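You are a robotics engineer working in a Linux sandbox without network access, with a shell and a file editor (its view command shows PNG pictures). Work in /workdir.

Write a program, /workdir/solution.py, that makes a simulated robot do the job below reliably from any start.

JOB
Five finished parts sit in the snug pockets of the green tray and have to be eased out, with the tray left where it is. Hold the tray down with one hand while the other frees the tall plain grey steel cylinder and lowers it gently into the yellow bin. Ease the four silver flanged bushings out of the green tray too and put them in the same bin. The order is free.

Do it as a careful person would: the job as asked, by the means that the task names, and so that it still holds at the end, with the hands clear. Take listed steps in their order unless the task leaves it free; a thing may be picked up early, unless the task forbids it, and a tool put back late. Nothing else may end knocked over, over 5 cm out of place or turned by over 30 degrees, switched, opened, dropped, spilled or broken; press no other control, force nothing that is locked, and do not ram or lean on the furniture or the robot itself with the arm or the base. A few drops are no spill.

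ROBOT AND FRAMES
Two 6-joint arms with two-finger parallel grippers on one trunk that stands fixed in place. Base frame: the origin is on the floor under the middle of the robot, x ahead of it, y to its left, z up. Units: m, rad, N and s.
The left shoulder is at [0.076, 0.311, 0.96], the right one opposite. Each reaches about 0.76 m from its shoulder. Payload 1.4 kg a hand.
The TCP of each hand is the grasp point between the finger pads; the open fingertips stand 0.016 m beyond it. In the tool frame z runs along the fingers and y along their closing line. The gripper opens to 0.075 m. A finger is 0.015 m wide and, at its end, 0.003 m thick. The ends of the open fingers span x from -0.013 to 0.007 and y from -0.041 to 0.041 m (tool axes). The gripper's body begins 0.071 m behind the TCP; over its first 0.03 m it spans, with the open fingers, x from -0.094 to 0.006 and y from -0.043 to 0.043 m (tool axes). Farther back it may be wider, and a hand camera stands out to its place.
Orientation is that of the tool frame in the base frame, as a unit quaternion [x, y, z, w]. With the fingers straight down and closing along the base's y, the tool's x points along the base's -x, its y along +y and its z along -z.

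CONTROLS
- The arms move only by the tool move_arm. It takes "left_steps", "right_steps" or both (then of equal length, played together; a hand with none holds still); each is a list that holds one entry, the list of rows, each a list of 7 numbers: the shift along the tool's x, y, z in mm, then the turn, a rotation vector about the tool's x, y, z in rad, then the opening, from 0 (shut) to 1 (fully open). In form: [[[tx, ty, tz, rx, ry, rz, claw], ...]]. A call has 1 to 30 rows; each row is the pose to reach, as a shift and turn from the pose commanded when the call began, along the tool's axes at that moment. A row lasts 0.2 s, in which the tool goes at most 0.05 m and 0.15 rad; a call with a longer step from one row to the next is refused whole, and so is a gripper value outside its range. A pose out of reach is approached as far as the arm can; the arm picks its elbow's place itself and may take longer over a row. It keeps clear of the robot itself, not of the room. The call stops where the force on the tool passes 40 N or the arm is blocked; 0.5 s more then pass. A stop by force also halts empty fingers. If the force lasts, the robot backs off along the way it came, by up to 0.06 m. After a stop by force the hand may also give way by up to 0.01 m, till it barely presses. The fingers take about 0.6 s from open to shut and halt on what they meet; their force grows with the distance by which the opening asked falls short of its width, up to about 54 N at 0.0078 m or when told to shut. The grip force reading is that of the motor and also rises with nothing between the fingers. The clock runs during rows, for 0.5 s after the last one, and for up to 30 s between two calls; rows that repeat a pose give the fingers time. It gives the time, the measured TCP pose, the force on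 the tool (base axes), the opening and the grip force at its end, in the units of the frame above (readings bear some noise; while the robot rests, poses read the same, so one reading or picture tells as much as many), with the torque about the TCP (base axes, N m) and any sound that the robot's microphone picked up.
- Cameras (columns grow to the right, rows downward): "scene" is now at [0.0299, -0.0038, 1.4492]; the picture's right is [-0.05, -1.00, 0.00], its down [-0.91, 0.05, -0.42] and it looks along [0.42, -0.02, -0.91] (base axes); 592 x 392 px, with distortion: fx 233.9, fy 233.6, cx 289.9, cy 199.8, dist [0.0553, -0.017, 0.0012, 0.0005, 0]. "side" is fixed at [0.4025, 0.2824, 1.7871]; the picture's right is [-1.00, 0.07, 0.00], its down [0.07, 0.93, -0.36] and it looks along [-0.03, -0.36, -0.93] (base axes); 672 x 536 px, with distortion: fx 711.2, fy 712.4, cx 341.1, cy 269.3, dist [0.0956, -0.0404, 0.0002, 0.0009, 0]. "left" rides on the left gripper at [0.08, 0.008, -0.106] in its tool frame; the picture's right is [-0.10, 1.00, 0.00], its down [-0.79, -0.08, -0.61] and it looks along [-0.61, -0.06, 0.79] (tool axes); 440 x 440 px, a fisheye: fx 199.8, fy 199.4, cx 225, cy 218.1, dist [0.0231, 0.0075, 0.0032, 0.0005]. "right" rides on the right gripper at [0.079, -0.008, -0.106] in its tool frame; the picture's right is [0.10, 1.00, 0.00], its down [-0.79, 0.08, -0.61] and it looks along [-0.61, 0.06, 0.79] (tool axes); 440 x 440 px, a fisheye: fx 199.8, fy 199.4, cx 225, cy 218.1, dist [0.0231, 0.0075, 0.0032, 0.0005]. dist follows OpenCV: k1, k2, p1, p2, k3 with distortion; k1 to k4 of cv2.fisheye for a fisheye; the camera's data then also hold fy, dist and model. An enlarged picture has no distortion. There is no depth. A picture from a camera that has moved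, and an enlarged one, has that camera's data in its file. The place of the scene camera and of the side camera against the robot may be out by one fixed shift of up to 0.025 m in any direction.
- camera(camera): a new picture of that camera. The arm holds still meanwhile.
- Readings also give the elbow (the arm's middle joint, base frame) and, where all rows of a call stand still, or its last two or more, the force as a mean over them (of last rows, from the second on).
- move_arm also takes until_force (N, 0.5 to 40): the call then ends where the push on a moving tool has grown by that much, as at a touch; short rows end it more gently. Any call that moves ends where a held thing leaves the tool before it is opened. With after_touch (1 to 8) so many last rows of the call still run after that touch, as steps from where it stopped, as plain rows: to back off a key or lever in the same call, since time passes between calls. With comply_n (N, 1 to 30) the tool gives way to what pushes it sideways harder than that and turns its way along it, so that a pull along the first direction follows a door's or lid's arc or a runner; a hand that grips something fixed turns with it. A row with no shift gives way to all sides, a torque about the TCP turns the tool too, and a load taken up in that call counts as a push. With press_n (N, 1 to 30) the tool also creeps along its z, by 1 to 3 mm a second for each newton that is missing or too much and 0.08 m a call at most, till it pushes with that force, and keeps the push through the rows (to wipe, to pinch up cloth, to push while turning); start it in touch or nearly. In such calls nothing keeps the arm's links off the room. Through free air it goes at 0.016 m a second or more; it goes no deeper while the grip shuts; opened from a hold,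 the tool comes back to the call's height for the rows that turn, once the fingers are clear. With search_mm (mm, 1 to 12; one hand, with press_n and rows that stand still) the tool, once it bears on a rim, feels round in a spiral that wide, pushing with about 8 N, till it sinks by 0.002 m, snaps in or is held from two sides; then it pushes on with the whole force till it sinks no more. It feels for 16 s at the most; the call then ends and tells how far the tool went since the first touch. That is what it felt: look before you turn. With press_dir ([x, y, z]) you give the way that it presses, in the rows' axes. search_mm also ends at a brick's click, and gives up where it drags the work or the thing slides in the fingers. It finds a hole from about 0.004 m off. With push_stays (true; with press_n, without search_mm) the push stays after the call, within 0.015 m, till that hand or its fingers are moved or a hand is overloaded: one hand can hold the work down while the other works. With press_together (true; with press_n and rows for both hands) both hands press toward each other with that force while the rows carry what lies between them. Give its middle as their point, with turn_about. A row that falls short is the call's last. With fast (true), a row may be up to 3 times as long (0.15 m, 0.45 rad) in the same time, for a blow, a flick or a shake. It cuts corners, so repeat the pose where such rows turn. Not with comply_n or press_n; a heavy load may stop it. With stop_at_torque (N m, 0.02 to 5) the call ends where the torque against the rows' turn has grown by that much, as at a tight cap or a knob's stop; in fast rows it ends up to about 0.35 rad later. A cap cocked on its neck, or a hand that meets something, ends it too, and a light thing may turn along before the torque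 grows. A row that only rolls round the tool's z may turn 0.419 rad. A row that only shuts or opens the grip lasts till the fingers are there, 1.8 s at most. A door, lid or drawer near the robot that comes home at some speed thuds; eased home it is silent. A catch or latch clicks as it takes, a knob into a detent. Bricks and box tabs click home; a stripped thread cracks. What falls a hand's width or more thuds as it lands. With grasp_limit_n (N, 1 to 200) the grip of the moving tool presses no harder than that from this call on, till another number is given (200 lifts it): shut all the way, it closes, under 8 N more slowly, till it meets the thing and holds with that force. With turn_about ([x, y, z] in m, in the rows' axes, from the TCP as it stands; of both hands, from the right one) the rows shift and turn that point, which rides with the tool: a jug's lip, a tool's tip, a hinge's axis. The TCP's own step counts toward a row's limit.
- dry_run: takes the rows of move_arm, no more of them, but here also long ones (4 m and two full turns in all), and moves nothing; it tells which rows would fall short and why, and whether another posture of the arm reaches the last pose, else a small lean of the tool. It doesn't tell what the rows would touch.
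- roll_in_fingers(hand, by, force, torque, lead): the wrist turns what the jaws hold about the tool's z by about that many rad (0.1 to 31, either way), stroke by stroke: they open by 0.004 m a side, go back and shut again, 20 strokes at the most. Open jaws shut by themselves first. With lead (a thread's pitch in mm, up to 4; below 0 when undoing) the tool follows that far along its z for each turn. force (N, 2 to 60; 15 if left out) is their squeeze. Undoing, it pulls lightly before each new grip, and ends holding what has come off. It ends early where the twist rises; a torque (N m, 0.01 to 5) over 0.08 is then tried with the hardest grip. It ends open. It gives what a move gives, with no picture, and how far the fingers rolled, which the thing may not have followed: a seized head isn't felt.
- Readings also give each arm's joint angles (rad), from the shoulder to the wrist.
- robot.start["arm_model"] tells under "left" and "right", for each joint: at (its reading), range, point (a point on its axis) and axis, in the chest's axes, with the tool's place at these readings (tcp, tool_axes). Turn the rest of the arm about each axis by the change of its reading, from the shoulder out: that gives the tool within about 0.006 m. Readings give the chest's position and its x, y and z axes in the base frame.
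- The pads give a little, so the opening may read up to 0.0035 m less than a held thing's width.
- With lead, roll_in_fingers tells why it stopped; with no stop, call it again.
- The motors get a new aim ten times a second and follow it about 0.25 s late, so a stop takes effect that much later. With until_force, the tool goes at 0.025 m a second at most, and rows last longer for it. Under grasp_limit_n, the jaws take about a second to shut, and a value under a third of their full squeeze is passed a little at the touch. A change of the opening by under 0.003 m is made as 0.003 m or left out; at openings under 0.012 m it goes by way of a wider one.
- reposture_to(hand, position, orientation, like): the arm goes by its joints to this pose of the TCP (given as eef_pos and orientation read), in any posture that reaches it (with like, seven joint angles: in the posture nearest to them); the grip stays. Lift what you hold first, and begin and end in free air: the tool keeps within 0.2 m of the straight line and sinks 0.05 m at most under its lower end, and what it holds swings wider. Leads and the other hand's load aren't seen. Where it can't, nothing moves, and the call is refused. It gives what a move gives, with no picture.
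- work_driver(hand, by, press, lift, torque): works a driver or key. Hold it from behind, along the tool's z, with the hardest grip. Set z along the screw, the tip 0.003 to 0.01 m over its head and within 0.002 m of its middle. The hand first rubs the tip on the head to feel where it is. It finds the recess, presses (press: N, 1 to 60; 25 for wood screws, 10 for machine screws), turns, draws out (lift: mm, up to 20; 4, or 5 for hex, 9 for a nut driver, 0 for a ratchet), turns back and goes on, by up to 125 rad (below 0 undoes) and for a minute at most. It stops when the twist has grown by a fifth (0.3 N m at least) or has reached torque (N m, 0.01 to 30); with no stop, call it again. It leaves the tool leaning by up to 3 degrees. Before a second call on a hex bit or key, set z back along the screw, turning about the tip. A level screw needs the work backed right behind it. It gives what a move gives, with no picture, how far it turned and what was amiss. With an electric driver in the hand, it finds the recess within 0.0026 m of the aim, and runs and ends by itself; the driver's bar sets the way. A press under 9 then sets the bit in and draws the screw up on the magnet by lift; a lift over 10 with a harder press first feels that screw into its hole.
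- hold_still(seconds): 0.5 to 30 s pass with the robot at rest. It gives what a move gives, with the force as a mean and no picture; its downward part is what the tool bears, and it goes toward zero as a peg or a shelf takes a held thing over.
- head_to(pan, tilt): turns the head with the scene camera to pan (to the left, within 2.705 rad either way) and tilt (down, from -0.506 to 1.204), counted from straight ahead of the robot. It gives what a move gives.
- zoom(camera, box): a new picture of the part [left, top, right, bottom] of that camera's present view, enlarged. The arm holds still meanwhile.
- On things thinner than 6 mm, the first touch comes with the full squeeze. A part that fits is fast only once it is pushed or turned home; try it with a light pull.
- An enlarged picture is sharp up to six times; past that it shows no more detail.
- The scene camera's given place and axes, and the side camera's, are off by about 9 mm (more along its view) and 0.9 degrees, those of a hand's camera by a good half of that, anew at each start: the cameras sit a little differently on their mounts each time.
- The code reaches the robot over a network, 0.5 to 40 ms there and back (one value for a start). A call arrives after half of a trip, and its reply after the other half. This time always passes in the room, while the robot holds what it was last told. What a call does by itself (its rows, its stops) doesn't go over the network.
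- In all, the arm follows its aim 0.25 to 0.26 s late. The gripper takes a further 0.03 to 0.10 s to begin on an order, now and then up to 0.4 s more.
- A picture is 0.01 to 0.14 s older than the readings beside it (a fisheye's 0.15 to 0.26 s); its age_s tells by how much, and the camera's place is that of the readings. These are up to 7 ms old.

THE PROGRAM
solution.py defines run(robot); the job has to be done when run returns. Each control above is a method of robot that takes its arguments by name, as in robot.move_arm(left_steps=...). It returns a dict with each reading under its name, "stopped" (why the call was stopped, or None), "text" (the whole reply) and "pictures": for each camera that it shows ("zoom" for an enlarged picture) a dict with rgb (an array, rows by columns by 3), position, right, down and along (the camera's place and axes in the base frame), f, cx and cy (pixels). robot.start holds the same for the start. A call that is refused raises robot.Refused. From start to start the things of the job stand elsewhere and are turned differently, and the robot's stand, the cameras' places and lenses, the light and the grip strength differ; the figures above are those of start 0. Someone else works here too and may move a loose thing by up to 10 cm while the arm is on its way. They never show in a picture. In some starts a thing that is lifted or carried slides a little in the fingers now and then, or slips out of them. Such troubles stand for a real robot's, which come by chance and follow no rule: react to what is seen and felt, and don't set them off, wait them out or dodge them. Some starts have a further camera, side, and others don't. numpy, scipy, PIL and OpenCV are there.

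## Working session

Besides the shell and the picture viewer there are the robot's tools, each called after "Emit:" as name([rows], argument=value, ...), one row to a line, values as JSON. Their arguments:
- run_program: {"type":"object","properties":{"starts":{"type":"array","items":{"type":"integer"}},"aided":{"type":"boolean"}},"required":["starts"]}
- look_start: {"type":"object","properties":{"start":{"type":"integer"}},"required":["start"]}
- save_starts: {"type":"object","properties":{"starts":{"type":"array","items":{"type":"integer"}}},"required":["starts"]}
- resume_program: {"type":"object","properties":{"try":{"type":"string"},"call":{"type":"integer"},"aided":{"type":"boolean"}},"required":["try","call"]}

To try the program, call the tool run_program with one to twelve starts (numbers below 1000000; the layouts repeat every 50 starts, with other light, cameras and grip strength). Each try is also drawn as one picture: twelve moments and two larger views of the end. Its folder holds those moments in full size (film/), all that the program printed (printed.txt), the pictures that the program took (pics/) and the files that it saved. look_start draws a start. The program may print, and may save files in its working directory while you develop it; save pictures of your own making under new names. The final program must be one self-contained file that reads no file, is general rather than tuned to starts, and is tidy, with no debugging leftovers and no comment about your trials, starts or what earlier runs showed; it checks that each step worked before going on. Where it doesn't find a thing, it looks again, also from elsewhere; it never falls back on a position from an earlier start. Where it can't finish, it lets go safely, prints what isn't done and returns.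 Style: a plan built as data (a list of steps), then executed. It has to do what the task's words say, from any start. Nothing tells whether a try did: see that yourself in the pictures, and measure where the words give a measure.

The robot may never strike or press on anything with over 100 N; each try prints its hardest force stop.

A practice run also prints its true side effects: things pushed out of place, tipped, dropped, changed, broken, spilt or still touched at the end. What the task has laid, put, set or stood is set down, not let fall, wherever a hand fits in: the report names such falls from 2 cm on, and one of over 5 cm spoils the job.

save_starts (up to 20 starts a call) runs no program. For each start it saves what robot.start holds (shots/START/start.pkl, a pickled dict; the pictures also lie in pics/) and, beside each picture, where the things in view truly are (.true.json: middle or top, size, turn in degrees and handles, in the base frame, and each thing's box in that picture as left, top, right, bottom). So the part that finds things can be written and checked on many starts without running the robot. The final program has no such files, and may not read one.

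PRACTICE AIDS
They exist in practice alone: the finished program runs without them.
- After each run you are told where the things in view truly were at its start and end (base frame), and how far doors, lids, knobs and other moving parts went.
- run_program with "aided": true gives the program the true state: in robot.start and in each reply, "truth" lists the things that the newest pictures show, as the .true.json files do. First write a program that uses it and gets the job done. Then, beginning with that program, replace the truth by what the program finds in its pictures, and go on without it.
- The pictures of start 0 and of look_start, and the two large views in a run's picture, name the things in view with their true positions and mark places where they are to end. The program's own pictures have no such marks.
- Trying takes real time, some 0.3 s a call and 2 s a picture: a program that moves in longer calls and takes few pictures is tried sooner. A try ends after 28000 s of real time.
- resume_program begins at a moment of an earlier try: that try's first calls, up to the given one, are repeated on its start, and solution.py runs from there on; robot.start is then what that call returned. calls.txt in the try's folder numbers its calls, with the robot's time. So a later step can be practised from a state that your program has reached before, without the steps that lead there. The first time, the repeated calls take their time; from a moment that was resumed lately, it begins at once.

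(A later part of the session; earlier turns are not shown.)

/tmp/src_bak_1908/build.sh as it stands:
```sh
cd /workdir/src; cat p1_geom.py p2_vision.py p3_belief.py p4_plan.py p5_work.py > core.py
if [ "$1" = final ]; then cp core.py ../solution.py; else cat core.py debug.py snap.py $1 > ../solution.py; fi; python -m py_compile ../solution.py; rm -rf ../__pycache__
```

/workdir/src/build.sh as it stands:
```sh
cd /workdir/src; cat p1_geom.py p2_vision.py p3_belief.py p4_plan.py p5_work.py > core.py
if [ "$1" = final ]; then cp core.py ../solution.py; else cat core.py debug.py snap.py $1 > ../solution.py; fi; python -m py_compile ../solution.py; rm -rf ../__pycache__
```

```bash
cd /workdir/src && bash build.sh final && sed -n 1,470p /workdir/solution.py
```

```text
"""Eases the five parts out of the green tray and sets them down in the yellow bin.

One hand holds the tray down while the other lifts a part straight out of its pocket. A part
that no hand can take all the way is stood on the bench and taken on from there. The job is a
list of steps (see make_plan), which run() carries out.
"""
import contextlib
import functools
import itertools
import math
from collections import namedtuple
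from dataclasses import dataclass

import cv2
import numpy as np
from numpy.linalg import inv, norm
from scipy.ndimage import gaussian_filter1d, maximum_filter1d
from scipy.optimize import least_squares
from scipy.sparse.csgraph import dijkstra
from scipy.spatial import ConvexHull
from scipy.spatial.distance import cdist
from scipy.spatial.transform import Rotation

# ------------------------------------------------------------------ the things (m, N)

BENCH_HEIGHT = 0.715                        # nominal; refined from the pictures
TRAY = np.array([0.205, 0.104, 0.016])      # its frame: x lengthwise, origin on the bench
BIN = np.array([0.150, 0.235, 0.125])       # its frame: the low wall is at -y
PITCH, WALL, FLOOR = 0.0505, 0.003, 0.004
POCKETS = np.array([[(i - 1.5) * PITCH, (j - 0.5) * PITCH, FLOOR] for i in range(4) for j in range(2)])
BIN_RIM, BIN_FOOT, BIN_NOTCH = np.array([   # a corner of each
    (75, 117.5, 125), (72.3, 115, 0), (63, -116.4, 69)]) / 1000
BIN_WALLS = np.array([                      # opposite corners of the walls, the corner posts and the lip
    [(71, -117.5, 0), (75, 117.5, 125)], [(-75, -117.5, 0), (-71, 117.5, 125)],
    [(-75, 113, 0), (75, 117.5, 125)], [(-75, -117.5, 0), (75, -113, 68)],
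    [(63, -117.5, 68), (75, -114, 125)], [(-75, -117.5, 68), (-63, -114, 125)],
    [(-71, 106, 119), (71, 113, 123)]]) / 1000

# A part as drums (radius, foot, top) about its axis, counted from its middle.
Kind = namedtuple("Kind", "name drums bore weight")
CYLINDER = Kind("steel cylinder", ((0.0225, -0.03, 0.03),), 0.0, 7.3)
BUSHING = Kind("flanged bushing", ((0.022, -0.013, -0.008), (0.01375, -0.008, 0.013)), 0.0085, 1.0)

# How a part is handled as it stands or lies. radius, height: of the room it takes; width: where
# it is gripped; tips: height of the fingertips over its foot; lean: the most at set-down.
Form = namedtuple("Form", "radius height width opening tips lean lying")
UPRIGHT = {CYLINDER: Form(0.0225, 0.060, 0.045, 0.060, 0.030, 0.2, False),
           BUSHING: Form(0.022, 0.026, 0.0275, 0.037, 0.011, 0.72, False)}
LYING = {CYLINDER: Form(0.035, 0.045, 0.045, 0.056, 0.013, 0.2, True),
         BUSHING: Form(0.026, 0.042, 0.044, 0.053, 0.011, 0.72, True)}
FLANGE_UP = Form(0.022, 0.026, 0.044, 0.053, 0.013, 0.4, False)

# ------------------------------------------------------------------ geometry

UP = np.array([0.0, 0.0, 1.0])
DOWNWARD = np.diag([-1.0, 1.0, -1.0])


def unit(v):
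    return v / np.maximum(norm(v, axis=-1, keepdims=True), 1e-12)


def vec(*columns):
    return np.stack(np.broadcast_arrays(*columns), -1).astype(float)


def lattice(*axes):
    return np.stack(np.meshgrid(*axes, indexing="ij"), -1).reshape(-1, len(axes))


def turn(v):
    """Rotation matrices of rotation vectors."""
    v = np.array(v, float)
    return Rotation.from_rotvec(v.reshape(-1, 3)).as_matrix().reshape(v.shape + (3,))


def frame(p=(0, 0, 0), rotation=np.eye(3)):
    out = np.zeros(np.broadcast_shapes(np.shape(p)[:-1], np.shape(rotation)[:-2]) + (4, 4))
    out[..., :3, :3], out[..., :3, 3], out[..., 3, 3] = rotation, p, 1
    return out


def nudge(x):
    """The frame of a shift and a rotation vector."""
    return frame(x[:3], turn(x[3:]))


def offset(a, b):
    """Shift and rotation vector that lead from frame a to frame b, in the axes of a."""
    d = inv(a) @ b
    return np.r_[d[:3, 3], Rotation.from_matrix(d[:3, :3]).as_rotvec()]


def carry(pose, points):
    moved = np.asarray(points) @ np.swapaxes(pose[..., :3, :3], -1, -2)
    return moved + (pose[..., None, :3, 3] if pose.ndim > 2 else pose[:3, 3])


def raised(pose, height):
    return frame(vec(0, 0, height)) @ pose


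def attitude(heading, tilt, roll=0.0):
    """Fingers down, then tilted so that they point toward the heading."""
    return turn(vec(0, 0, heading)) @ turn(vec(0, -tilt, 0)) @ DOWNWARD @ turn(vec(0, 0, roll))


Solid = namedtuple("Solid", "pose half rounding margin")


def block(pose, low, high, margin=0.0, rounding=0.0):
    """An upright box between two corners; with rounding alone, a cylinder."""
    low, high = np.array(low, float), np.array(high, float)
    return Solid(pose @ frame((low + high) / 2), np.abs(high - low) / 2, rounding, margin)


def distance(solid, points):
    d = np.abs(carry(inv(solid.pose), points)) - solid.half
    x, y, z = d[..., 0], d[..., 1], d[..., 2]
    r = np.hypot(np.maximum(x, 0), np.maximum(y, 0)) + np.minimum(np.maximum(x, y), 0) - solid.rounding
    return np.hypot(np.maximum(r, 0), np.maximum(z, 0)) + np.minimum(np.maximum(r, z), 0) - solid.margin


# ------------------------------------------------------------------ the arms

SIDE = {"left": 1, "right": -1}
OTHER = {"left": "right", "right": "left"}
UPPER_ARM, FOREARM, BEND, WRIST = 0.264, 0.2522, 0.2402, 0.074
WRIST_TO_TCP = np.array([0.044, 0.0, 0.1663])
JOINT_LOW = np.array([-1.7, -0.9, BEND + 0.33, -1.46, -1.3, -1.95])
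JOINT_HIGH = np.array([1.7, 1.95, 2.9, 1.46, 1.3, 1.95])
STIFFNESS = np.array([80.0, 80, 80, 10, 10, 10])                   # N m / rad
STICTION = np.array([0.004, 0.011, 0.007, 0.004, 0.004, 0.005])    # rad
LOAD_FRICTION = np.array([0.0, 0.12, 0.06, 0.0, 0.0, 0.0])         # as a share of the load
MOST_LEAD = 0.086                                                  # m by which a command may lead the tool
FULL_OPENING = 0.075
FINGERTIP = np.array([0.004, 0.0, 0.016])
PINCH = np.array([-0.001, 0.0, 0.007])

# Balls that cover a finger (y counted from its pad) and the rest of the hand: x, y, z, radius in mm.
FINGER_BALLS = np.array([
    (4, 1, 13, 3), (-6, 1, 9, 3), (2, 2, 2, 5), (-13, 2, 0, 4), (0, 3, -12, 7), (-21, 3, -12, 7),
    (-2, 6, -28, 10), (-21, 5, -28, 10), (-42, 5, -33, 9), (-5, 10, -52, 15), (-30, 10, -52, 15),
    (-55, 10, -52, 15), (-80, 10, -52, 15)]) / 1000
HAND_BALLS = np.array(
    [(x, y, -72, 16) for x in (-8, -44, -80) for y in (-30, 30)]
    + [(-44, 0, z, 32) for z in (-100, -135, -170)]
    + [(-82, 0, -88, 18), (10, 2, -113, 11), (35, 4, -113, 11), (58, 6, -113, 11), (80, 8, -114, 15)]) / 1000


def arm_base(hand):
    return np.array([0.06, 0.3 * SIDE[hand], 0.96])


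def chain(hand, q):
    """Tool pose, joint pivots and joint axes for the joint angles q."""
    out, across = vec(np.cos(q[..., 0]), np.sin(q[..., 0]), 0), vec(-np.sin(q[..., 0]), np.cos(q[..., 0]), 0)
    shoulder, elbow, pitch, swing, roll = (q[..., i, None] for i in range(1, 6))

    def toward(angle):
        return out * np.sin(angle) + UP * np.cos(angle)

    last = shoulder + elbow + pitch
    links = [0 * out, 0.02 * out, UPPER_ARM * toward(shoulder), FOREARM * toward(shoulder + elbow - BEND),
             WRIST * toward(last), 0 * out]
    pivots = arm_base(hand) + np.cumsum(np.stack(links, -2), -2)
    hinge = toward(last - np.pi / 2)
    z = toward(last) * np.cos(swing) + across * np.sin(swing)
    x = np.cross(hinge, z) * np.sin(roll) - hinge * np.cos(roll)
    axes = np.stack([x, np.cross(z, x), z], -1)
    pose = frame(pivots[..., 5, :] + axes @ WRIST_TO_TCP, axes)
    return pose, pivots, np.stack([UP + 0 * out, across, across, across, hinge, z], -2)


def angles(hand, pose):
    """Joint angles for a tool pose; the elbow comes out straight where it is out of reach."""
    x, y, z = (pose[..., :3, i] for i in range(3))
    wrist = pose[..., :3, 3] - pose[..., :3, :3] @ WRIST_TO_TCP - arm_base(hand)
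    pan = np.arctan2(wrist[..., 1], wrist[..., 0])
    out, across = vec(np.cos(pan), np.sin(pan), 0), vec(-np.sin(pan), np.cos(pan), 0)
    swing = np.arcsin(np.clip((z * across).sum(-1), -1, 1))
    lean = np.arctan2((z * out).sum(-1), -z[..., 2])
    r = (wrist * out).sum(-1) - WRIST * np.sin(lean) - 0.02
    h = wrist[..., 2] + WRIST * np.cos(lean)
    bend = np.arccos(np.clip((r * r + h * h - UPPER_ARM ** 2 - FOREARM ** 2) / (2 * UPPER_ARM * FOREARM), -1, 1))
    shoulder = np.arctan2(r, h) - np.arctan2(FOREARM * np.sin(bend), UPPER_ARM + FOREARM * np.cos(bend))
    hinge = out * np.cos(lean)[..., None] + UP * np.sin(lean)[..., None]
    roll = np.arctan2((y * hinge).sum(-1), -(x * hinge).sum(-1))
    return vec(pan, shoulder, bend + BEND, np.pi - shoulder - bend - BEND - lean, swing, roll)


def in_range(q):
    return ((q > JOINT_LOW) & (q < JOINT_HIGH)).all(-1)


def compliance(hand, q):
    """How far each joint, and how far the fingers, give way to a weight of 1 N at the fingers."""
    pose, pivots, axes = chain(hand, q)
    sweeps = np.cross(axes, carry(pose, [PINCH]) - pivots)
    give = -sweeps[..., 2] / STIFFNESS
    return give, norm((sweeps * give[..., None]).sum(-2), axis=-1)


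def friction(sag):
    """How far the command must lead each joint, beyond its sag, before it moves."""
    return STICTION + LOAD_FRICTION * np.abs(sag)


def resting_aim(hand, q, load):
    """The command that keeps the joints at q under a load; at arm's length, their friction bears some of it."""
    give, lead = compliance(hand, q)
    sag = give * load
    borne = np.interp(abs(load) * lead, [0.05, 0.068, 0.076, 0.094], [0, 1, 1, 2])
    return q - sag + borne * friction(sag) * np.clip(sag / 0.01, -1, 1)


def arm_balls(hand, q, gap):
    """Centres and radii of balls that cover the arm, for each row of joint angles."""
    pose, pivots, axes = chain(hand, q)
    finger = FINGER_BALLS + [0, gap / 2, 0, 0]
    tool = np.vstack([finger, finger * [1, -1, 1, 1], HAND_BALLS * [1, SIDE[hand], 1, 1]])
    shoulder, elbow, pitch, wrist = (pivots[:, i] for i in range(1, 5))
    links = [(wrist + axes[:, 4] * 0.062, 0.045), (pitch + axes[:, 4] * 0.04, 0.05)]
    links += [(pitch + (elbow - pitch) * t, 0.05) for t in (0, 0.25, 0.5, 0.75, 1)]
    hump = np.cross(unit(pitch - elbow), axes[:, 1])
    links += [(pitch + (elbow - pitch + 0.06 * hump) * t, 0.05) for t in (0.45, 0.75)]
    links += [(shoulder + (elbow - shoulder) * t, 0.055) for t in (0.35, 0.7)]
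    centres = np.concatenate([carry(pose, tool[:, :3]), np.stack([c for c, _ in links], 1)], 1)
    return centres, np.r_[tool[:, 3], [r for _, r in links]]


# ------------------------------------------------------------------ seeing

Sighting = namedtuple("Sighting", "pose cover matched share")
Hunch = namedtuple("Hunch", "score middle axis")
LIKELY = 0.4                               # the score in one view from which a hunch is worth a closer look
AGREED = {CYLINDER: 0.41, BUSHING: 0.34}   # the score in several views from which it is taken for the part


def ramp(value, low, high):
    return np.clip((value - low) / (high - low), 0, 1)


def sample(image, pixels):
    flat = np.float32(pixels).reshape(len(pixels), -1, 2)
    values = cv2.remap(image, flat[..., 0], flat[..., 1], cv2.INTER_LINEAR, borderMode=cv2.BORDER_REPLICATE)
    return values.reshape(pixels.shape[:-1] + image.shape[2:])


def along_lines(lines, step):
    """Evenly spread points on line segments, and the direction at each."""
    points, directions = [], []
    for a, b in np.array(lines, float):
        count = max(1, round(norm(b - a) / step))
        points += [a + (b - a) * (i + 0.5) / count for i in range(count)]
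        directions += [unit(b - a)] * count
    return np.array(points), np.array(directions)


def behind(points, balls):
    """Whether points are hidden from the origin by any of these balls (x, y, z, radius)."""
    abreast = unit(points) @ balls[:, :3].T
    nearest = abreast.clip(0, norm(points, axis=-1, keepdims=True))
    return (nearest * (2 * abreast - nearest) > np.abs(balls ** 2 @ [1, 1, 1, -1])).any(-1)


def carry_balls(pose, balls):
    return np.c_[carry(pose, balls[:, :3]), balls[:, 3]]


class Picture:
    """A picture with its lens. Its methods take points in the camera's frame."""

    def __init__(self, camera, data):
        self.camera, self.data = camera, data
        self.rgb = np.float32(data["rgb"])
        axes = Rotation.from_matrix(np.array([data["right"], data["down"], data["along"]]).T)
        self.pose = frame(data["position"], axes.as_matrix())
        self.joints = self.mount = self.gap = None
        self.screens = np.zeros((0, 4))   # balls round the robot and the parts
        self.cargo = np.zeros((0, 4))     # those round the parts, in the tray's frame

    def shade(self):
        return np.log(self.rgb + 12)

    def brightness(self):
        return np.log(self.rgb @ np.float32([0.3, 0.5, 0.2]) + 15)

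    def glitter(self):
        return cv2.morphologyEx(cv2.GaussianBlur(self.brightness, (0, 0), 1.0), cv2.MORPH_GRADIENT, np.ones((5, 5)))

    def green(self):
        r, g, b = cv2.split(cv2.GaussianBlur(self.rgb, (0, 0), 1.0))
        return ramp((g - np.maximum(r, b)) / (g + 20), 0.04, 0.1)

    def yellow(self):
        r, g, b = cv2.split(cv2.GaussianBlur(self.rgb, (0, 0), 1.0))
        return ramp((np.minimum(r, g) - b) / (np.maximum(r, g) + 20), 0.19, 0.27)

    def features(self):
        """The direction of edges, as a vector of twice their angle, and where tray or bin show."""
        dx, dy = (cv2.Sobel(cv2.GaussianBlur(self.shade, (0, 0), 0.7), -1, *order) / 8 for order in ((1, 0), (0, 1)))
        strength = (dx * dx + dy * dy).sum(2, keepdims=True)
        edges = vec((dx * dx - dy * dy).sum(2), 2 * (dx * dy).sum(2)) / (strength + 0.004)
        vivid = ramp(self.rgb[..., 1] - self.rgb[..., 2], 55, 80)   # steel that mirrors the bin is duller
        plastic = np.maximum(self.green, self.yellow * vivid)
        return np.float32(np.dstack([cv2.GaussianBlur(edges, (0, 0), 0.7), plastic]))

    def pixels(self, points):
        x, y, z = points[..., 0], points[..., 1], points[..., 2]
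        if self.data.get("model") == "fisheye":
            r = np.maximum(np.hypot(x, y), 1e-9)
            angle = np.arctan2(r, z)
            scale = angle * np.polyval([*self.data["dist"][::-1], 1], angle * angle) / r
            x, y = x * scale, y * scale
        else:
            x, y = x / np.maximum(z, 1e-3), y / np.maximum(z, 1e-3)
            if self.data.get("model") == "radial":
                k1, k2, p1, p2, k3 = self.data["dist"]
                r2 = np.minimum(x * x + y * y, 3)
                scale = 1 + r2 * (k1 + r2 * (k2 + r2 * k3))
                x, y = (x * scale + 2 * p1 * x * y + p2 * (r2 + 2 * x * x),
                        y * scale + p1 * (r2 + 2 * y * y) + 2 * p2 * x * y)
        return vec(self.data["f"] * x + self.data["cx"], self.data.get("fy", self.data["f"]) * y + self.data["cy"])

    def covers(self, pixels):
        """Whether pixels lie well within the picture's frame and a fisheye's circle."""
        circle = 1.145 * self.data["f"] if self.data.get("model") == "fisheye" else np.inf
        framed = ((pixels > 3) & (pixels < np.array(self.rgb.shape[1::-1]) - 4)).all(-1)
        return framed & (norm(pixels - [self.data["cx"], self.data["cy"]], axis=-1) < circle)

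    def shows(self, points):
        """Whether points are in the picture and not behind the robot or a part."""
        return self.covers(self.pixels(points)) & (unit(points)[..., 2] > 0.42) & ~behind(points, self.screens)

    def crossings(self, pose, points, directions):
        """Pixels of points on a thing's edges, and the direction across each edge."""
        pixels = self.pixels(carry(pose, points))
        along = unit(self.pixels(carry(pose, points + 1e-3 * directions)) - pixels)
        return pixels, along[..., ::-1] * [1, -1]


Edges = namedtuple("Edges", "picture points targets normals weights shown")


def fit_edges(pose, find_edges, spans, leeway, blur=0.4):
    """Moves a pose until its edges lie on those that find_edges(pose, span) finds, in ever narrower spans."""
    def misses(x):
        return np.concatenate([((e.picture.pixels(carry(pose @ nudge(x), e.points)) - e.targets) * e.normals).sum(1)
                               for e in edges])

    def penalties(x):
        miss = misses(x) / max(blur, span * 0.15)
        return np.r_[0.4 * weights * np.sign(miss) * np.sqrt(np.log1p(miss * miss)), x / leeway]

    x = np.zeros(6)
    for span in spans:
        edges = find_edges(pose @ nudge(x), span)
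        weights = np.concatenate([e.weights for e in edges])
        fit = least_squares(penalties, x, x_scale=[0.001] * 3 + [0.01] * 3, max_nfev=20)
        x = fit.x
    matched = ((weights > 0.3) & (np.abs(misses(x)) < 2.25 * blur)).sum()
    visible = sum(e.shown.sum() for e in edges)
    cover = inv(fit.jac[:-6].T @ fit.jac[:-6] + 25 * np.eye(6)) + np.diag(np.square([0.0003] * 3 + [0.002] * 3))
    return Sighting(pose @ nudge(x), cover, matched, matched / max(visible, 1))


RIDGE_ENDS = (-0.021, 0.021)
TRAY_RIDGES = along_lines(
    [[(i * PITCH, j * PITCH + d, TRAY[2]) for d in RIDGE_ENDS] for i in range(-2, 3) for j in (-0.5, 0.5)]
    + [[((i + 0.5) * PITCH + d, j * PITCH, TRAY[2]) for d in RIDGE_ENDS] for i in range(-2, 2) for j in (-1, 0, 1)],
    0.0047)


def mirrored(corner):
    return [np.multiply(corner, (x, y, 1)) for x, y in ((1, -1), (1, 1), (-1, 1), (-1, -1))]


def loop(points):
    return [*itertools.pairwise(points + points[:1])]


TOP, BASE = mirrored(TRAY * [0.5, 0.5, 1]), mirrored(TRAY * [0.5, 0.5, 0])
TRAY_FACES = ConvexHull(TOP + BASE).equations
TRAY_EDGES = along_lines([*loop(TOP), *loop(BASE), *zip(TOP, BASE)], 0.006)
RIM, FOOT = mirrored(BIN_RIM), mirrored(BIN_FOOT)
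NOTCH = [(-BIN_NOTCH[0], *RIM[0][1:]), BIN_NOTCH * (-1, 1, 1), BIN_NOTCH, (BIN_NOTCH[0], *RIM[0][1:])]
BIN_FACES = ConvexHull(RIM + FOOT).equations
BIN_EDGES = along_lines([*itertools.pairwise(RIM + NOTCH), *loop(FOOT),
                         *(np.stack([RIM, FOOT], 1) * (0.988, 0.992, 1))], 0.007)


def pierce(faces, eye, through):
    """Where sight lines enter and leave a convex hull, in shares of the way to these points."""
    slopes = (through - eye) @ faces[:, :3].T + 1e-12
    shares = -(eye @ faces[:, :3].T + faces[:, 3]) / slopes
    return np.where(slopes < 0, shares, 0).max(1), np.where(slopes > 0, shares, np.inf).min(1)


def hits_tray(eye, through):
    """Whether sight lines, given in the tray's frame, meet it."""
    return np.less(*pierce(TRAY_FACES, eye, through))


def hits_bin(eye, through, beyond=True):
    """Whether sight lines, given in the bin's frame, meet its walls or floor before, or also beyond, these points."""
    def open_at(share):
        x, y, z = (eye + share[:, None] * (through - eye)).T
        in_notch = (y < 0) & (np.abs(x) < BIN_NOTCH[0]) & (z > BIN_NOTCH[2])
        return (share <= 0) | (share > (np.inf if beyond else 0.97)) | (z > BIN[2] - 1e-6) | in_notch

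    enter, leave = pierce(BIN_FACES, eye, through)
    return (enter < leave) & ~(open_at(enter) & open_at(leave))


def outline(edges, hits, pose):
    """Points and directions of the edges that bound a thing in a view, and a step of 1 mm outward at each."""
    points, directions = edges
    eye = inv(pose)[:3, 3]
    aside = 0.001 * unit(np.cross(points - eye, directions))
    outward = 1.0 * hits(eye, points - 2 * aside) - hits(eye, points + 2 * aside)
    rim = np.flatnonzero(outward) if outward.any() else [0]
    return points[rim], directions[rim], aside[rim] * outward[rim, None]


def outline_edges(picture, pose, span, colour, bounds):
    """The border of a colour, sought within span mm of an outline."""
    points, directions, aside = bounds
    pixels, normals = picture.crossings(pose, points, directions)
    per_mm = ((picture.pixels(carry(pose, points + aside)) - pixels) * normals).sum(1)[:, None]
    normals = normals * np.sign(per_mm)
    steps = np.linspace(-1, 1, 61) * np.maximum(span * np.abs(per_mm), 2)

    def read(image, shift):
        return sample(image, pixels[:, None] + (steps + shift)[..., None] * normals[:, None])

    contrast = norm(read(picture.rgb, -0.8) - read(picture.rgb, 0.8), axis=-1)
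    response = contrast * (read(colour, -2.5) - read(colour, 3.5))
    return strongest(picture, pose, points, pixels, normals, steps, (response - 5) / 25)


def bin_edges(picture, pose, span):
    return outline_edges(picture, pose, span, picture.yellow, outline(BIN_EDGES, hits_bin, pose))


def bin_missing(picture, pose):
    """Whether the colours on both sides of its outline show that the bin is not at this pose."""
    points, _, aside = outline(BIN_EDGES, hits_bin, pose)
    probes = np.vstack([points - 15 * aside, points + 15 * aside])
    shown = picture.shows(carry(pose, probes))
    wrong = (sample(picture.yellow, picture.pixels(carry(pose, probes))) > 0.5) != hits_bin(inv(pose)[:3, 3], probes)
    return (wrong & shown).sum() > 12 + 0.25 * shown.sum()


def tray_edges(picture, pose, span):
    """The bright tops of the tray's walls, sought within span mm of the pose; in wide spans, its outline."""
    border = outline_edges(picture, pose, span, picture.green, outline(TRAY_EDGES, hits_tray, pose)) if span > 4 else []
    if span > 6:
        return border
    points, directions = TRAY_RIDGES
    pixels, normals = picture.crossings(pose, points, directions)
    beside = picture.pixels(carry(pose, points + 1e-3 * directions[:, [1, 0, 2]]))
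    per_mm = np.abs(((beside - pixels) * normals).sum(1))[:, None]
    steps = np.linspace(-1, 1, 41) * np.maximum(span * per_mm, 1.5)
```

```bash
sed -n 470,900p /workdir/solution.py
```

```text
    steps = np.linspace(-1, 1, 41) * np.maximum(span * per_mm, 1.5)

    def read(image, shift=0.0):
        return sample(image, pixels[:, None] + (steps + shift)[..., None] * normals[:, None])

    top = (read(picture.brightness, 0.75 * per_mm) + read(picture.brightness, -0.75 * per_mm)) / 2
    flanks = [(top - read(picture.brightness, side * np.maximum(1.5 * per_mm + 1.3, 2))).clip(0) for side in (1, -1)]
    response = np.sqrt(flanks[0] * flanks[1]) * read(picture.green)
    uncovered = (sample(picture.yellow, pixels) < 0.5) & ~behind(carry(pose, points), carry_balls(pose, picture.cargo))
    return strongest(picture, pose, points, pixels, normals, steps, (response - 0.04) / 0.12, uncovered) + border


def strongest(picture, pose, points, pixels, normals, steps, response, uncovered=True):
    best, rows, shown = response.argmax(1), np.arange(len(points)), picture.shows(carry(pose, points)) & uncovered
    targets = pixels + normals * steps[rows, best, None]
    weights = response[rows, best].clip(0, 1) * (best % (steps.shape[1] - 1) > 0) * shown * picture.covers(targets)
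    return [Edges(picture, points, targets, normals, weights, shown)]


Look = namedtuple("Look", "extent level colour hits edges spans blur")
LOOKS = {"tray": Look(0.15, 0.012, "green", hits_tray, tray_edges, (20, 14, 10, 7, 5, 3, 2), 0.45),
         "bin": Look(0.23, 0.06, "yellow", hits_bin, bin_edges, (30, 18, 10, 6, 4), 0.7)}


def guesses(picture, name, pose, reach, turns, count, apart=0.018):
    """Poses within reach of this one, shifted and turned on the bench, whose silhouette has the thing's colour."""
    look, cell = LOOKS[name], 0.004
    half = int(look.extent / cell)
    own, wide = (np.arange(-n, n + 1) * cell for n in (half, half + int(reach / cell)))
    ground = carry(pose, lattice(wide, wide, [look.level])).reshape(len(wide), -1, 3)
    colour = sample(getattr(picture, look.colour), picture.pixels(ground))
    evidence = np.float32((2 * colour - 0.7) * picture.shows(ground))
    scores = []
    for angle in turns:
        inside = look.hits(inv(pose)[:3, 3] @ turn(UP * angle), lattice(own, own, [look.level]) @ turn(UP * angle))
        outside = cell * cv2.distanceTransform(np.uint8(~inside).reshape(len(own), -1), cv2.DIST_L2, 5)
        template = np.interp(outside, [0, 0.014, 0.025, 0.035], [1, -1, -1, 0])
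        scores.append(cv2.matchTemplate(evidence, np.float32(template), cv2.TM_CCORR))
    scores, found = np.ravel(scores), []
    places = lattice(turns, wide[half:-half], wide[half:-half])
    for _ in range(count):
        angle, x, y = place = places[scores.argmax()]
        scores[norm((places - place) * [0.06, 1, 1], axis=1) < apart] = -np.inf
        found.append(pose @ frame([x, y, 0], turn(UP * angle)))
    return found


def sight(picture, name, poses, least=45, share=0.6, play=0.002):
    """The best fit of the tray or the bin from one of these poses; None if too few edges match or leave more play."""
    look, leeway = LOOKS[name], np.array([0.03, 0.03, 0.015, 0.05, 0.05, 0.2])
    fits = [fit_edges(pose, functools.partial(look.edges, picture), look.spans, leeway, look.blur) for pose in poses]
    best = max(fits, key=lambda fit: fit.matched * fit.share)
    pinned = np.linalg.eigvalsh(inv(best.cover)[:2, :2])[0] > play ** -2
    return best if pinned and best.matched >= least and best.share >= share else None


def disc(radius):
    points = lattice(*[np.linspace(-radius, radius, 13)] * 2, [0])
    return points[norm(points, axis=1) <= radius]


def walled_off(eye, spot):
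    """The share of a part at this spot that the bin hides from an eye; both in the bin's frame."""
    foot = vec(*spot[:2], 0.01)
    patch = foot + disc(0.03)
    return hits_bin(eye, patch[~hits_bin(foot, patch, beyond=False)], beyond=False).mean()


def bare(picture, patches):
    """Which of these patches of the bench show nothing but bench, tray or bin."""
    pixels = picture.pixels(patches)
    brightness, green, yellow = (sample(image, pixels) for image in (picture.brightness, picture.green, picture.yellow))
    unknown = green + yellow < 0.3
    odd = unknown & (np.abs(brightness - np.median(brightness[unknown])) > 0.55)
    return (odd | ~picture.shows(patches)).mean(1) < 0.04


def pocket_contents(views):
    """The pocket of the cylinder and those of the bushings, from (picture, tray pose) pairs."""
    def average(image, points, hidden_by=None):
        values = []
        for picture, pose in views:
            seen = carry(pose, points)
            clear = picture.shows(seen)
            if hidden_by is not None:
                axis = carry(pose, hidden_by + vec(0, 0, np.linspace(0.015, tall.height, 5)))
                clear &= norm(np.cross(unit(seen)[:, None], axis), axis=-1).min(1) > tall.radius
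            values += list(sample(getattr(picture, image), picture.pixels(seen))[clear])
        return np.mean(values) if len(values) > 20 else 1.0

    tall = UPRIGHT[CYLINDER]
    column = np.vstack([disc(0.014) + UP * z for z in (0.01, 0.025, tall.height)])
    cylinder = min(POCKETS, key=lambda p: average("green", p + column) + average("glitter", p + column))
    return cylinder, [p for p in POCKETS if average("green", p + disc(0.017) + UP * 0.008, cylinder) < 0.5]


@functools.cache
def part_edges(kind):
    """Points and directions of a part's edges and skin, and their weights as seen from each elevation over x."""
    def ring(radius, z):
        around = np.linspace(0, 2 * np.pi, int(8 + radius / 0.001))
        return [*itertools.pairwise(vec(radius * np.cos(around), radius * np.sin(around), z))] if radius else []

    (widest, foot, _), top = kind.drums[0], kind.drums[-1][2]
    lines, skin = ring(widest, foot) + ring(kind.bore, foot) + ring(kind.bore, top), ring(widest - 0.004, foot)[::3]
    for radius, low, high in kind.drums:
        lines += ring(radius, high) + [[(0, y, low), (0, y, high)] for y in (-radius, radius)]
        skin += ring(radius - 0.003, high)[::3] + [[(radius, 0, low), (radius, 0, high)]]
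    points, directions = along_lines(lines + skin, 0.004)
    on_edge = np.arange(len(points)) < len(along_lines(lines, 0.004)[0])
    elevation = np.radians(np.arange(-90, 91, 5))[:, None, None]
    rays = points + vec(np.cos(elevation), 0, np.sin(elevation)) * np.arange(0.001, 0.04, 0.001)[:, None, None]
    off_axis, heights = norm(rays[..., :2], axis=-1), rays[..., 2]
    seen = ~np.any([(off_axis < radius - 2e-4) & (heights > low + 1e-5) & (heights < high - 1e-5)
                    for radius, low, high in kind.drums], axis=(0, 2))
    weights = vec(seen & on_edge, seen & on_edge, seen & ~on_edge)
    return points, directions, weights / weights.sum(1, keepdims=True)


def part_template(picture, kind, middles, axes):
    """Pixels of a part at each of these poses, and the features that speak for it there."""
    points, directions, weights = part_edges(kind)
    toward_eye = unit(-middles)
    aside = unit(np.cross(axes, toward_eye))
    poses = frame(middles, np.stack([np.cross(aside, axes), aside, axes], -1))
    pixels, normals = picture.crossings(poses, points, directions)
    elevation = np.degrees(np.arcsin((axes * toward_eye).sum(1).clip(-1, 1)))
    weights = weights[np.round(elevation / 5 + 18).astype(int)]
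    x, y = normals[..., 0], normals[..., 1]
    edges = vec(x * x - y * y, 2 * x * y, 0)
    grain = (edges * weights).sum(1, keepdims=True)   # what any set of parallel lines would match
    return pixels, ((edges - grain) / np.sqrt(1 - (grain ** 2).sum(2, keepdims=True)) - 0.4 * UP) * weights


def likeness(views, kind, middles, axes):
    """How well a part at each of these poses fits the (picture, camera pose) pairs."""
    total = 0
    for picture, camera in views:
        pixels, wanted = part_template(picture, kind, carry(inv(camera), middles), axes @ camera[:3, :3])
        total = total + (sample(picture.features, pixels) * wanted).sum((1, 2))
    return total / len(views)


def part_hunches(view, kind, middles, count, alike=-1.0):
    """The likeliest poses at these middles in one view; at one spot, their axes are less alike than that cosine."""
    picture, camera = view
    z, around = np.linspace(1, -1, 160), 2.39996 * np.arange(160)
    axes = vec(np.sqrt(1 - z * z) * np.cos(around), np.sqrt(1 - z * z) * np.sin(around), z)[:80 * len(kind.drums)]
    centre = carry(inv(camera), middles.mean(0))
    pixels, wanted = part_template(picture, kind, centre, axes @ camera[:3, :3])
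    steps = np.round(pixels - picture.pixels(centre)).astype(int)
    reach, places, scores = np.abs(steps).max(), picture.pixels(carry(inv(camera), middles)), []
    features = np.pad(picture.features, [(reach, reach), (reach, reach), (0, 0)])
    for (columns, rows), values in zip(np.swapaxes(steps, 1, 2) + reach, wanted):
        template = np.zeros((2 * reach + 1, 2 * reach + 1, 3), np.float32)
        np.add.at(template, (rows, columns), values)
        scores.append(sample(cv2.dilate(cv2.matchTemplate(features, template, cv2.TM_CCORR), np.ones((3, 3))), places))
    scores, found = np.array(scores), []
    for _ in range(count):
        axis, middle = np.unravel_index(scores.argmax(), scores.shape)
        scores[np.ix_(axes @ axes[axis] >= alike, norm(middles - middles[middle], axis=1) < 0.012)] = -np.inf
        found.append(refine_part([view], kind, middles[middle], axes[axis], 0.002 * np.eye(3), 0.2))
    return found


def refine_part(views, kind, middle, axis, shift, sway):
    """The best fit near a pose; the rows of shift, and sway, set the first steps."""
    dice = np.random.default_rng(0)
    middles, axes = np.array([middle]), np.array([axis])
    for scale in np.geomspace(1, 0.04, 12):
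        parents = dice.integers(len(middles), size=400)
        middles = np.vstack([middles, middles[parents] + scale * dice.normal(size=(400, len(shift))) @ shift])
        axes = np.vstack([axes, unit(axes[parents] + scale * sway * dice.normal(size=(400, 3)))])
        scores = likeness(views, kind, middles, axes)
        keep = np.argsort(-scores)[:20]
        middles, axes = middles[keep], axes[keep]
    return Hunch(scores.max(), middles[0], axes[0])


def places_round(spot, half):
    return spot + lattice(*[np.arange(-half, half, 0.002)] * 2, [0])


def agreed_hunch(views, kind, spot):
    """The pose near a spot that fits several views best."""
    fits = []
    for view in views:
        shifts = np.vstack([0.002 * np.eye(3), 0.01 * unit(spot - view[1][:3, 3])])
        fits += [refine_part(views, kind, hunch.middle, hunch.axis, shifts, 0.15)
                 for hunch in part_hunches(view, kind, places_round(spot, 0.03), 4, alike=0.8)]
    return max(fits, key=lambda hunch: hunch.score)


def finger_edges(hand, gap):
    """Edges of the fingers that the hand's own camera sees, in the tool's frame."""
    finger = [[(7, 2.45, 15), (7, 7.4, -12.5)], [(7, 7.4, -12.5), (7, 21.45, -46)], [(-8.1, 0.1, 12), (-17.9, 0.1, 0)],
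              [(-17.9, 0.1, 0), (-40.1, 1.6, -25)]] + [[(6, 0.2, 16), (6, 1.4, 16)]] * 3
    rack = [[(7, -30, -64), (7, -14, -64)], [(7, -35, -66), (7, -35, -72)]]
    return along_lines(np.vstack([(np.array(lines) / 1000 + [0, gap / 2, 0]) * [1, side, 1]
                                  for side, lines in ((SIDE[hand], finger + rack), (-SIDE[hand], finger))]), 0.003)


def camera_mount(pictures, nominal):
    """Where a hand's camera truly sits in the tool's frame, from its pictures of the open fingers."""
    points, directions = finger_edges(pictures[0].camera, pictures[0].gap)
    points, directions = carry(inv(nominal), points), directions @ nominal[:3, :3]

    def contrast(picture, pose, steps):
        pixels, normals = picture.crossings(pose, points, directions)
        starts = [(pixels + along * normals[:, ::-1] * [1, -1])[:, None] for along in (-1.5, 0, 1.5)]
        sides = [sum(sample(picture.shade, start + (steps + side)[:, None] * normals[:, None]) for start in starts)
                 for side in (-0.8, 0.8)]
        step = norm(sides[0] - sides[1], axis=-1) / 3
        return pixels, normals, step / (step + 0.25)

    def find_edges(pose, span):
        steps, found = np.linspace(-0.6, 0.6, 41) * span, []
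        for picture in pictures:
            pixels, normals, response = contrast(picture, pose, steps)
            found += strongest(picture, pose, points, pixels, normals, np.tile(steps, (len(points), 1)), response)
        return found

    shifts, score = lattice(range(-14, 15), range(-14, 15), range(-30, 31, 2)) / 1000, 0
    steps = np.arange(-70, 70.1, 0.5)
    for picture in pictures:
        pixels, normals, response = (a[::2] for a in contrast(picture, frame(), steps))
        response = gaussian_filter1d(maximum_filter1d(response, 5), 2)
        across = ((picture.pixels(points[::2] + shifts[:, None]) - pixels) * normals).sum(-1)
        score = score + response[np.arange(len(pixels)), np.searchsorted(steps[:-1], across - 0.25)].mean(1)
    leeway = np.array([1] * 3 + [0.015] * 3)
    fits = [fit_edges(frame(shifts[score.argmax()] + UP * depth), find_edges, (6.5, 4, 2.5), leeway)
            for depth in (0, -0.003, 0.003)]
    return nominal @ inv(max(fits, key=lambda fit: fit.matched).pose)


# ------------------------------------------------------------------ what the robot believes

@dataclass(eq=False)
class Part:
    kind: Kind
    on: str               # "tray", "bin", "bench", or the hand that holds it
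    middle: np.ndarray    # in the frame of that, like the axis
    axis: np.ndarray
    seated: bool = True   # it has not left its pocket
    lost: bool = False    # it is not known to be where it last was
    searches: int = 0     # made for it in vain

    @property
    def missing(self):
        return self.searches >= 2

    def footing(self):
        """The form in which it rests, and the frame under it."""
        rise = self.axis[2]
        if abs(rise) > 0.64:
            form = FLANGE_UP if rise < 0 and self.kind is BUSHING else UPRIGHT[self.kind]
            up = self.axis * np.sign(rise)
            lean = unit(np.cross(UP, up)) * np.arccos(min(up[2], 1))
            return form, frame(self.middle - up * form.height / 2, turn(lean))
        radius, low, high = self.kind.drums[0]
        up = unit(UP - rise * self.axis)
        axes = np.stack([self.axis, np.cross(up, self.axis), up], -1)
        return LYING[self.kind], frame(self.middle + self.axis * (low + high) / 2 - up * radius, axes)


class Belief:
    """One Kalman filter over the places of tray, bin and bench and the errors of arms and head."""

    ARM = [0.015] * 3 + [0.03] * 3 + [0.003] * 3      # joint offsets and a shift
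    SPREAD = {"left": ARM, "right": ARM, "scene": [0.018] * 3 + [0.015] * 3,
              "tray": [0.3, 0.3, 1.0], "bin": [0.3, 0.3, 1.0], "bench": [0.005]}

    def __init__(self):
        ends = np.cumsum([len(s) for s in self.SPREAD.values()])
        self.slot = {name: slice(end - len(s), end) for (name, s), end in zip(self.SPREAD.items(), ends)}
        self.state, self.cover, self.moved = np.zeros(ends[-1]), None, set()
        self.doubt_all()

    def of(self, name, state=None):
        return (self.state if state is None else state)[self.slot[name]]

    def thing(self, name, state=None):
        x, y, yaw = (0, 0, 0) if name == "bench" else self.of(name, state)
        return frame([x, y, BENCH_HEIGHT + self.of("bench", state)[0]], turn([0, 0, yaw]))

    def tool(self, hand, q, state=None):
        error = self.of(hand, state)
        return frame(error[6:]) @ chain(hand, q + error[:6])[0]

    def joints(self, hand, pose):
        error = self.of(hand)
        return angles(hand, frame(-error[6:]) @ pose) - error[:6]

    def balls(self, hand, q, gap):
        error = self.of(hand)
        centres, radii = arm_balls(hand, np.atleast_2d(q) + error[:6], gap)
        return centres + error[6:], radii

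    def camera(self, picture, state=None):
        if picture.camera == "scene":
            return picture.pose @ nudge(self.of("scene", state))
        return self.tool(picture.camera, picture.joints, state) @ picture.mount

    def doubt(self, name, spread):
        self.cover[self.slot[name], self.slot[name]] += np.diag(np.square(spread))

    def doubt_all(self):
        self.cover = np.diag(np.concatenate(list(self.SPREAD.values())) ** 2)

    def put(self, name, pose):
        """Forgets where a thing was and starts afresh from this pose."""
        self.of(name)[:] = pose[0, 3], pose[1, 3], np.arctan2(pose[1, 0], pose[0, 0])
        self.doubt(name, self.SPREAD[name])

    def learn(self, picture, name, sighting, gate=np.inf):
        """Takes in a thing's pose in a camera's frame, unless it is more surprising than the gate."""
        def miss(state):
            return offset(sighting.pose, inv(self.camera(picture, state)) @ self.thing(name, state))

        state = self.state
        for _ in range(2):
            here = miss(state)
            slope = np.array([miss(state + step) - here for step in np.eye(len(state)) * 1e-5]).T / 1e-5
            news = slope @ (state - self.state) - here
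            weight = inv(slope @ self.cover @ slope.T + sighting.cover)
            gain = self.cover @ slope.T @ weight
            state = self.state + gain @ news
        if news @ weight @ news > gate:
            return False
        cover = self.cover - gain @ slope @ self.cover
        self.state, self.cover = state, (cover + cover.T) / 2
        return True

    def learn_moved(self, picture, name, sighting):
        """Takes in a sighting of a thing at a new place, provided that it stands on the bench there."""
        state, cover = self.state.copy(), self.cover.copy()
        self.put(name, self.camera(picture) @ sighting.pose)
        if self.learn(picture, name, sighting, gate=40):
            self.moved.add(name)
            return True
        self.state, self.cover = state, cover
        return False


@dataclass
class Arm:
    joints: np.ndarray = None    # as read
    gap: float = FULL_OPENING    # as read
    aim: np.ndarray = None       # the pose last commanded
    opening: float = FULL_OPENING
    mount: np.ndarray = None     # the camera in the tool's frame
    load: float = 0.0            # downward force on the fingers; below zero while they press
    part: Part = None
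    grip: "Stance" = None        # in which it took that part
    stance: "Stance" = None      # where it last came down, till it has risen again


# ------------------------------------------------------------------ choosing poses and ways

class Setback(Exception):
    """A step did not work out."""


# A tool pose for work at a spot, both in the frame of a thing. The hand comes down from rise above
# it, with its fingers that far open; margin is the least by which it clears things and its own limits.
Stance = namedtuple("Stance", "hand thing form rise opening load spot pose tilt cost margin", defaults=[0.0])
TILTS = np.radians([-20, -10, 0, 10, 20, 30, 40, 48, 55])
PRESS = 6.0               # N with which the tray is held down
MARGINS = (0.0, -0.002)   # the margin that a stance should have, and the one that will do at a pinch
RELAY_COST, NO_ROOM = 5.0, 12.0
BIN_SPOTS = lattice(np.arange(-2, 3) * 0.0205, np.linspace(-0.084, 0.079, 11), [FLOOR])
PLATFORM = block(frame(), (-0.2, -0.47, 0.82), (0.16, 0.47, 0.885), margin=0.008)
LEVER = np.array([0.5, 0.5, 0.35, 0.24, 0.17, 0.08])   # m that the hand goes for a radian of each joint


def cheapest(stances, key):
    best = {}
    for stance in stances:
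        if key(stance) not in best or stance.cost < best[key(stance)].cost:
            best[key(stance)] = stance
    return best


def fields(stances, *names):
    return [np.array([getattr(stance, name) for stance in stances]) for name in names]


def grasp(stance):
    return stance.hand, stance.tilt


def spot_of(stance):
    return tuple(stance.spot)


def crowding(apart, form, neighbour):
    """Cost of two parts resting so far apart; only the flanges of bushings may overlap."""
    overlap = form.radius + neighbour.radius + 0.005 - apart
    cost = 300 * overlap.clip(0) + 0.5 * np.exp(overlap.clip(max=0) / 0.006)
    return np.where(overlap > 0.0085 * (form is neighbour is UPRIGHT[BUSHING]), NO_ROOM, cost)


@functools.cache
def packings(count):
    """The sets of spots on which so many bushings fit into the bin, and the crowding of each set."""
    pairs = crowding(cdist(BIN_SPOTS, BIN_SPOTS), UPRIGHT[BUSHING], UPRIGHT[BUSHING])
    sets, costs = np.zeros((1, 0), int), np.zeros(1)
    for _ in range(count):
        costs = costs[:, None] + pairs[sets].sum(1)
        row, more = np.nonzero((costs < NO_ROOM) & (np.arange(len(pairs)) > sets.max(1, initial=-1)[:, None]))
        sets, costs = np.c_[sets[row], more], costs[row, more]
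    return sets, costs


def grip_pose(form, heading, tilt, sideways=0.0):
    """The tool's pose in the frame under a part."""
    axes = turn(vec(np.cos(heading) * sideways, np.sin(heading) * sideways, 0)) @ attitude(heading, tilt)
    return frame(vec(0, 0, form.tips + 0.009 * np.cos(tilt) + 0.008 * np.sin(tilt)) - axes @ PINCH, axes)


def stretch(a, b):
    return np.linspace(a, b, 2 + int(norm((b - a) * LEVER) / 0.01))


def explore(ends, targets, free):
    """Some free trail of joint angles between two ends, by growing a tree from each toward the targets; or None."""
    def grow(tree, target):
        trail = tree[norm(([known[-1] for known in tree] - target) * LEVER, axis=1).argmin()]
        line = stretch(trail[-1], target)
        while len(line) > 1 and not (clear := free(stretch(line[0], line[-1]))).all():
            line = line[:max(1, min(clear.argmin(), len(line)) - 1)]
```

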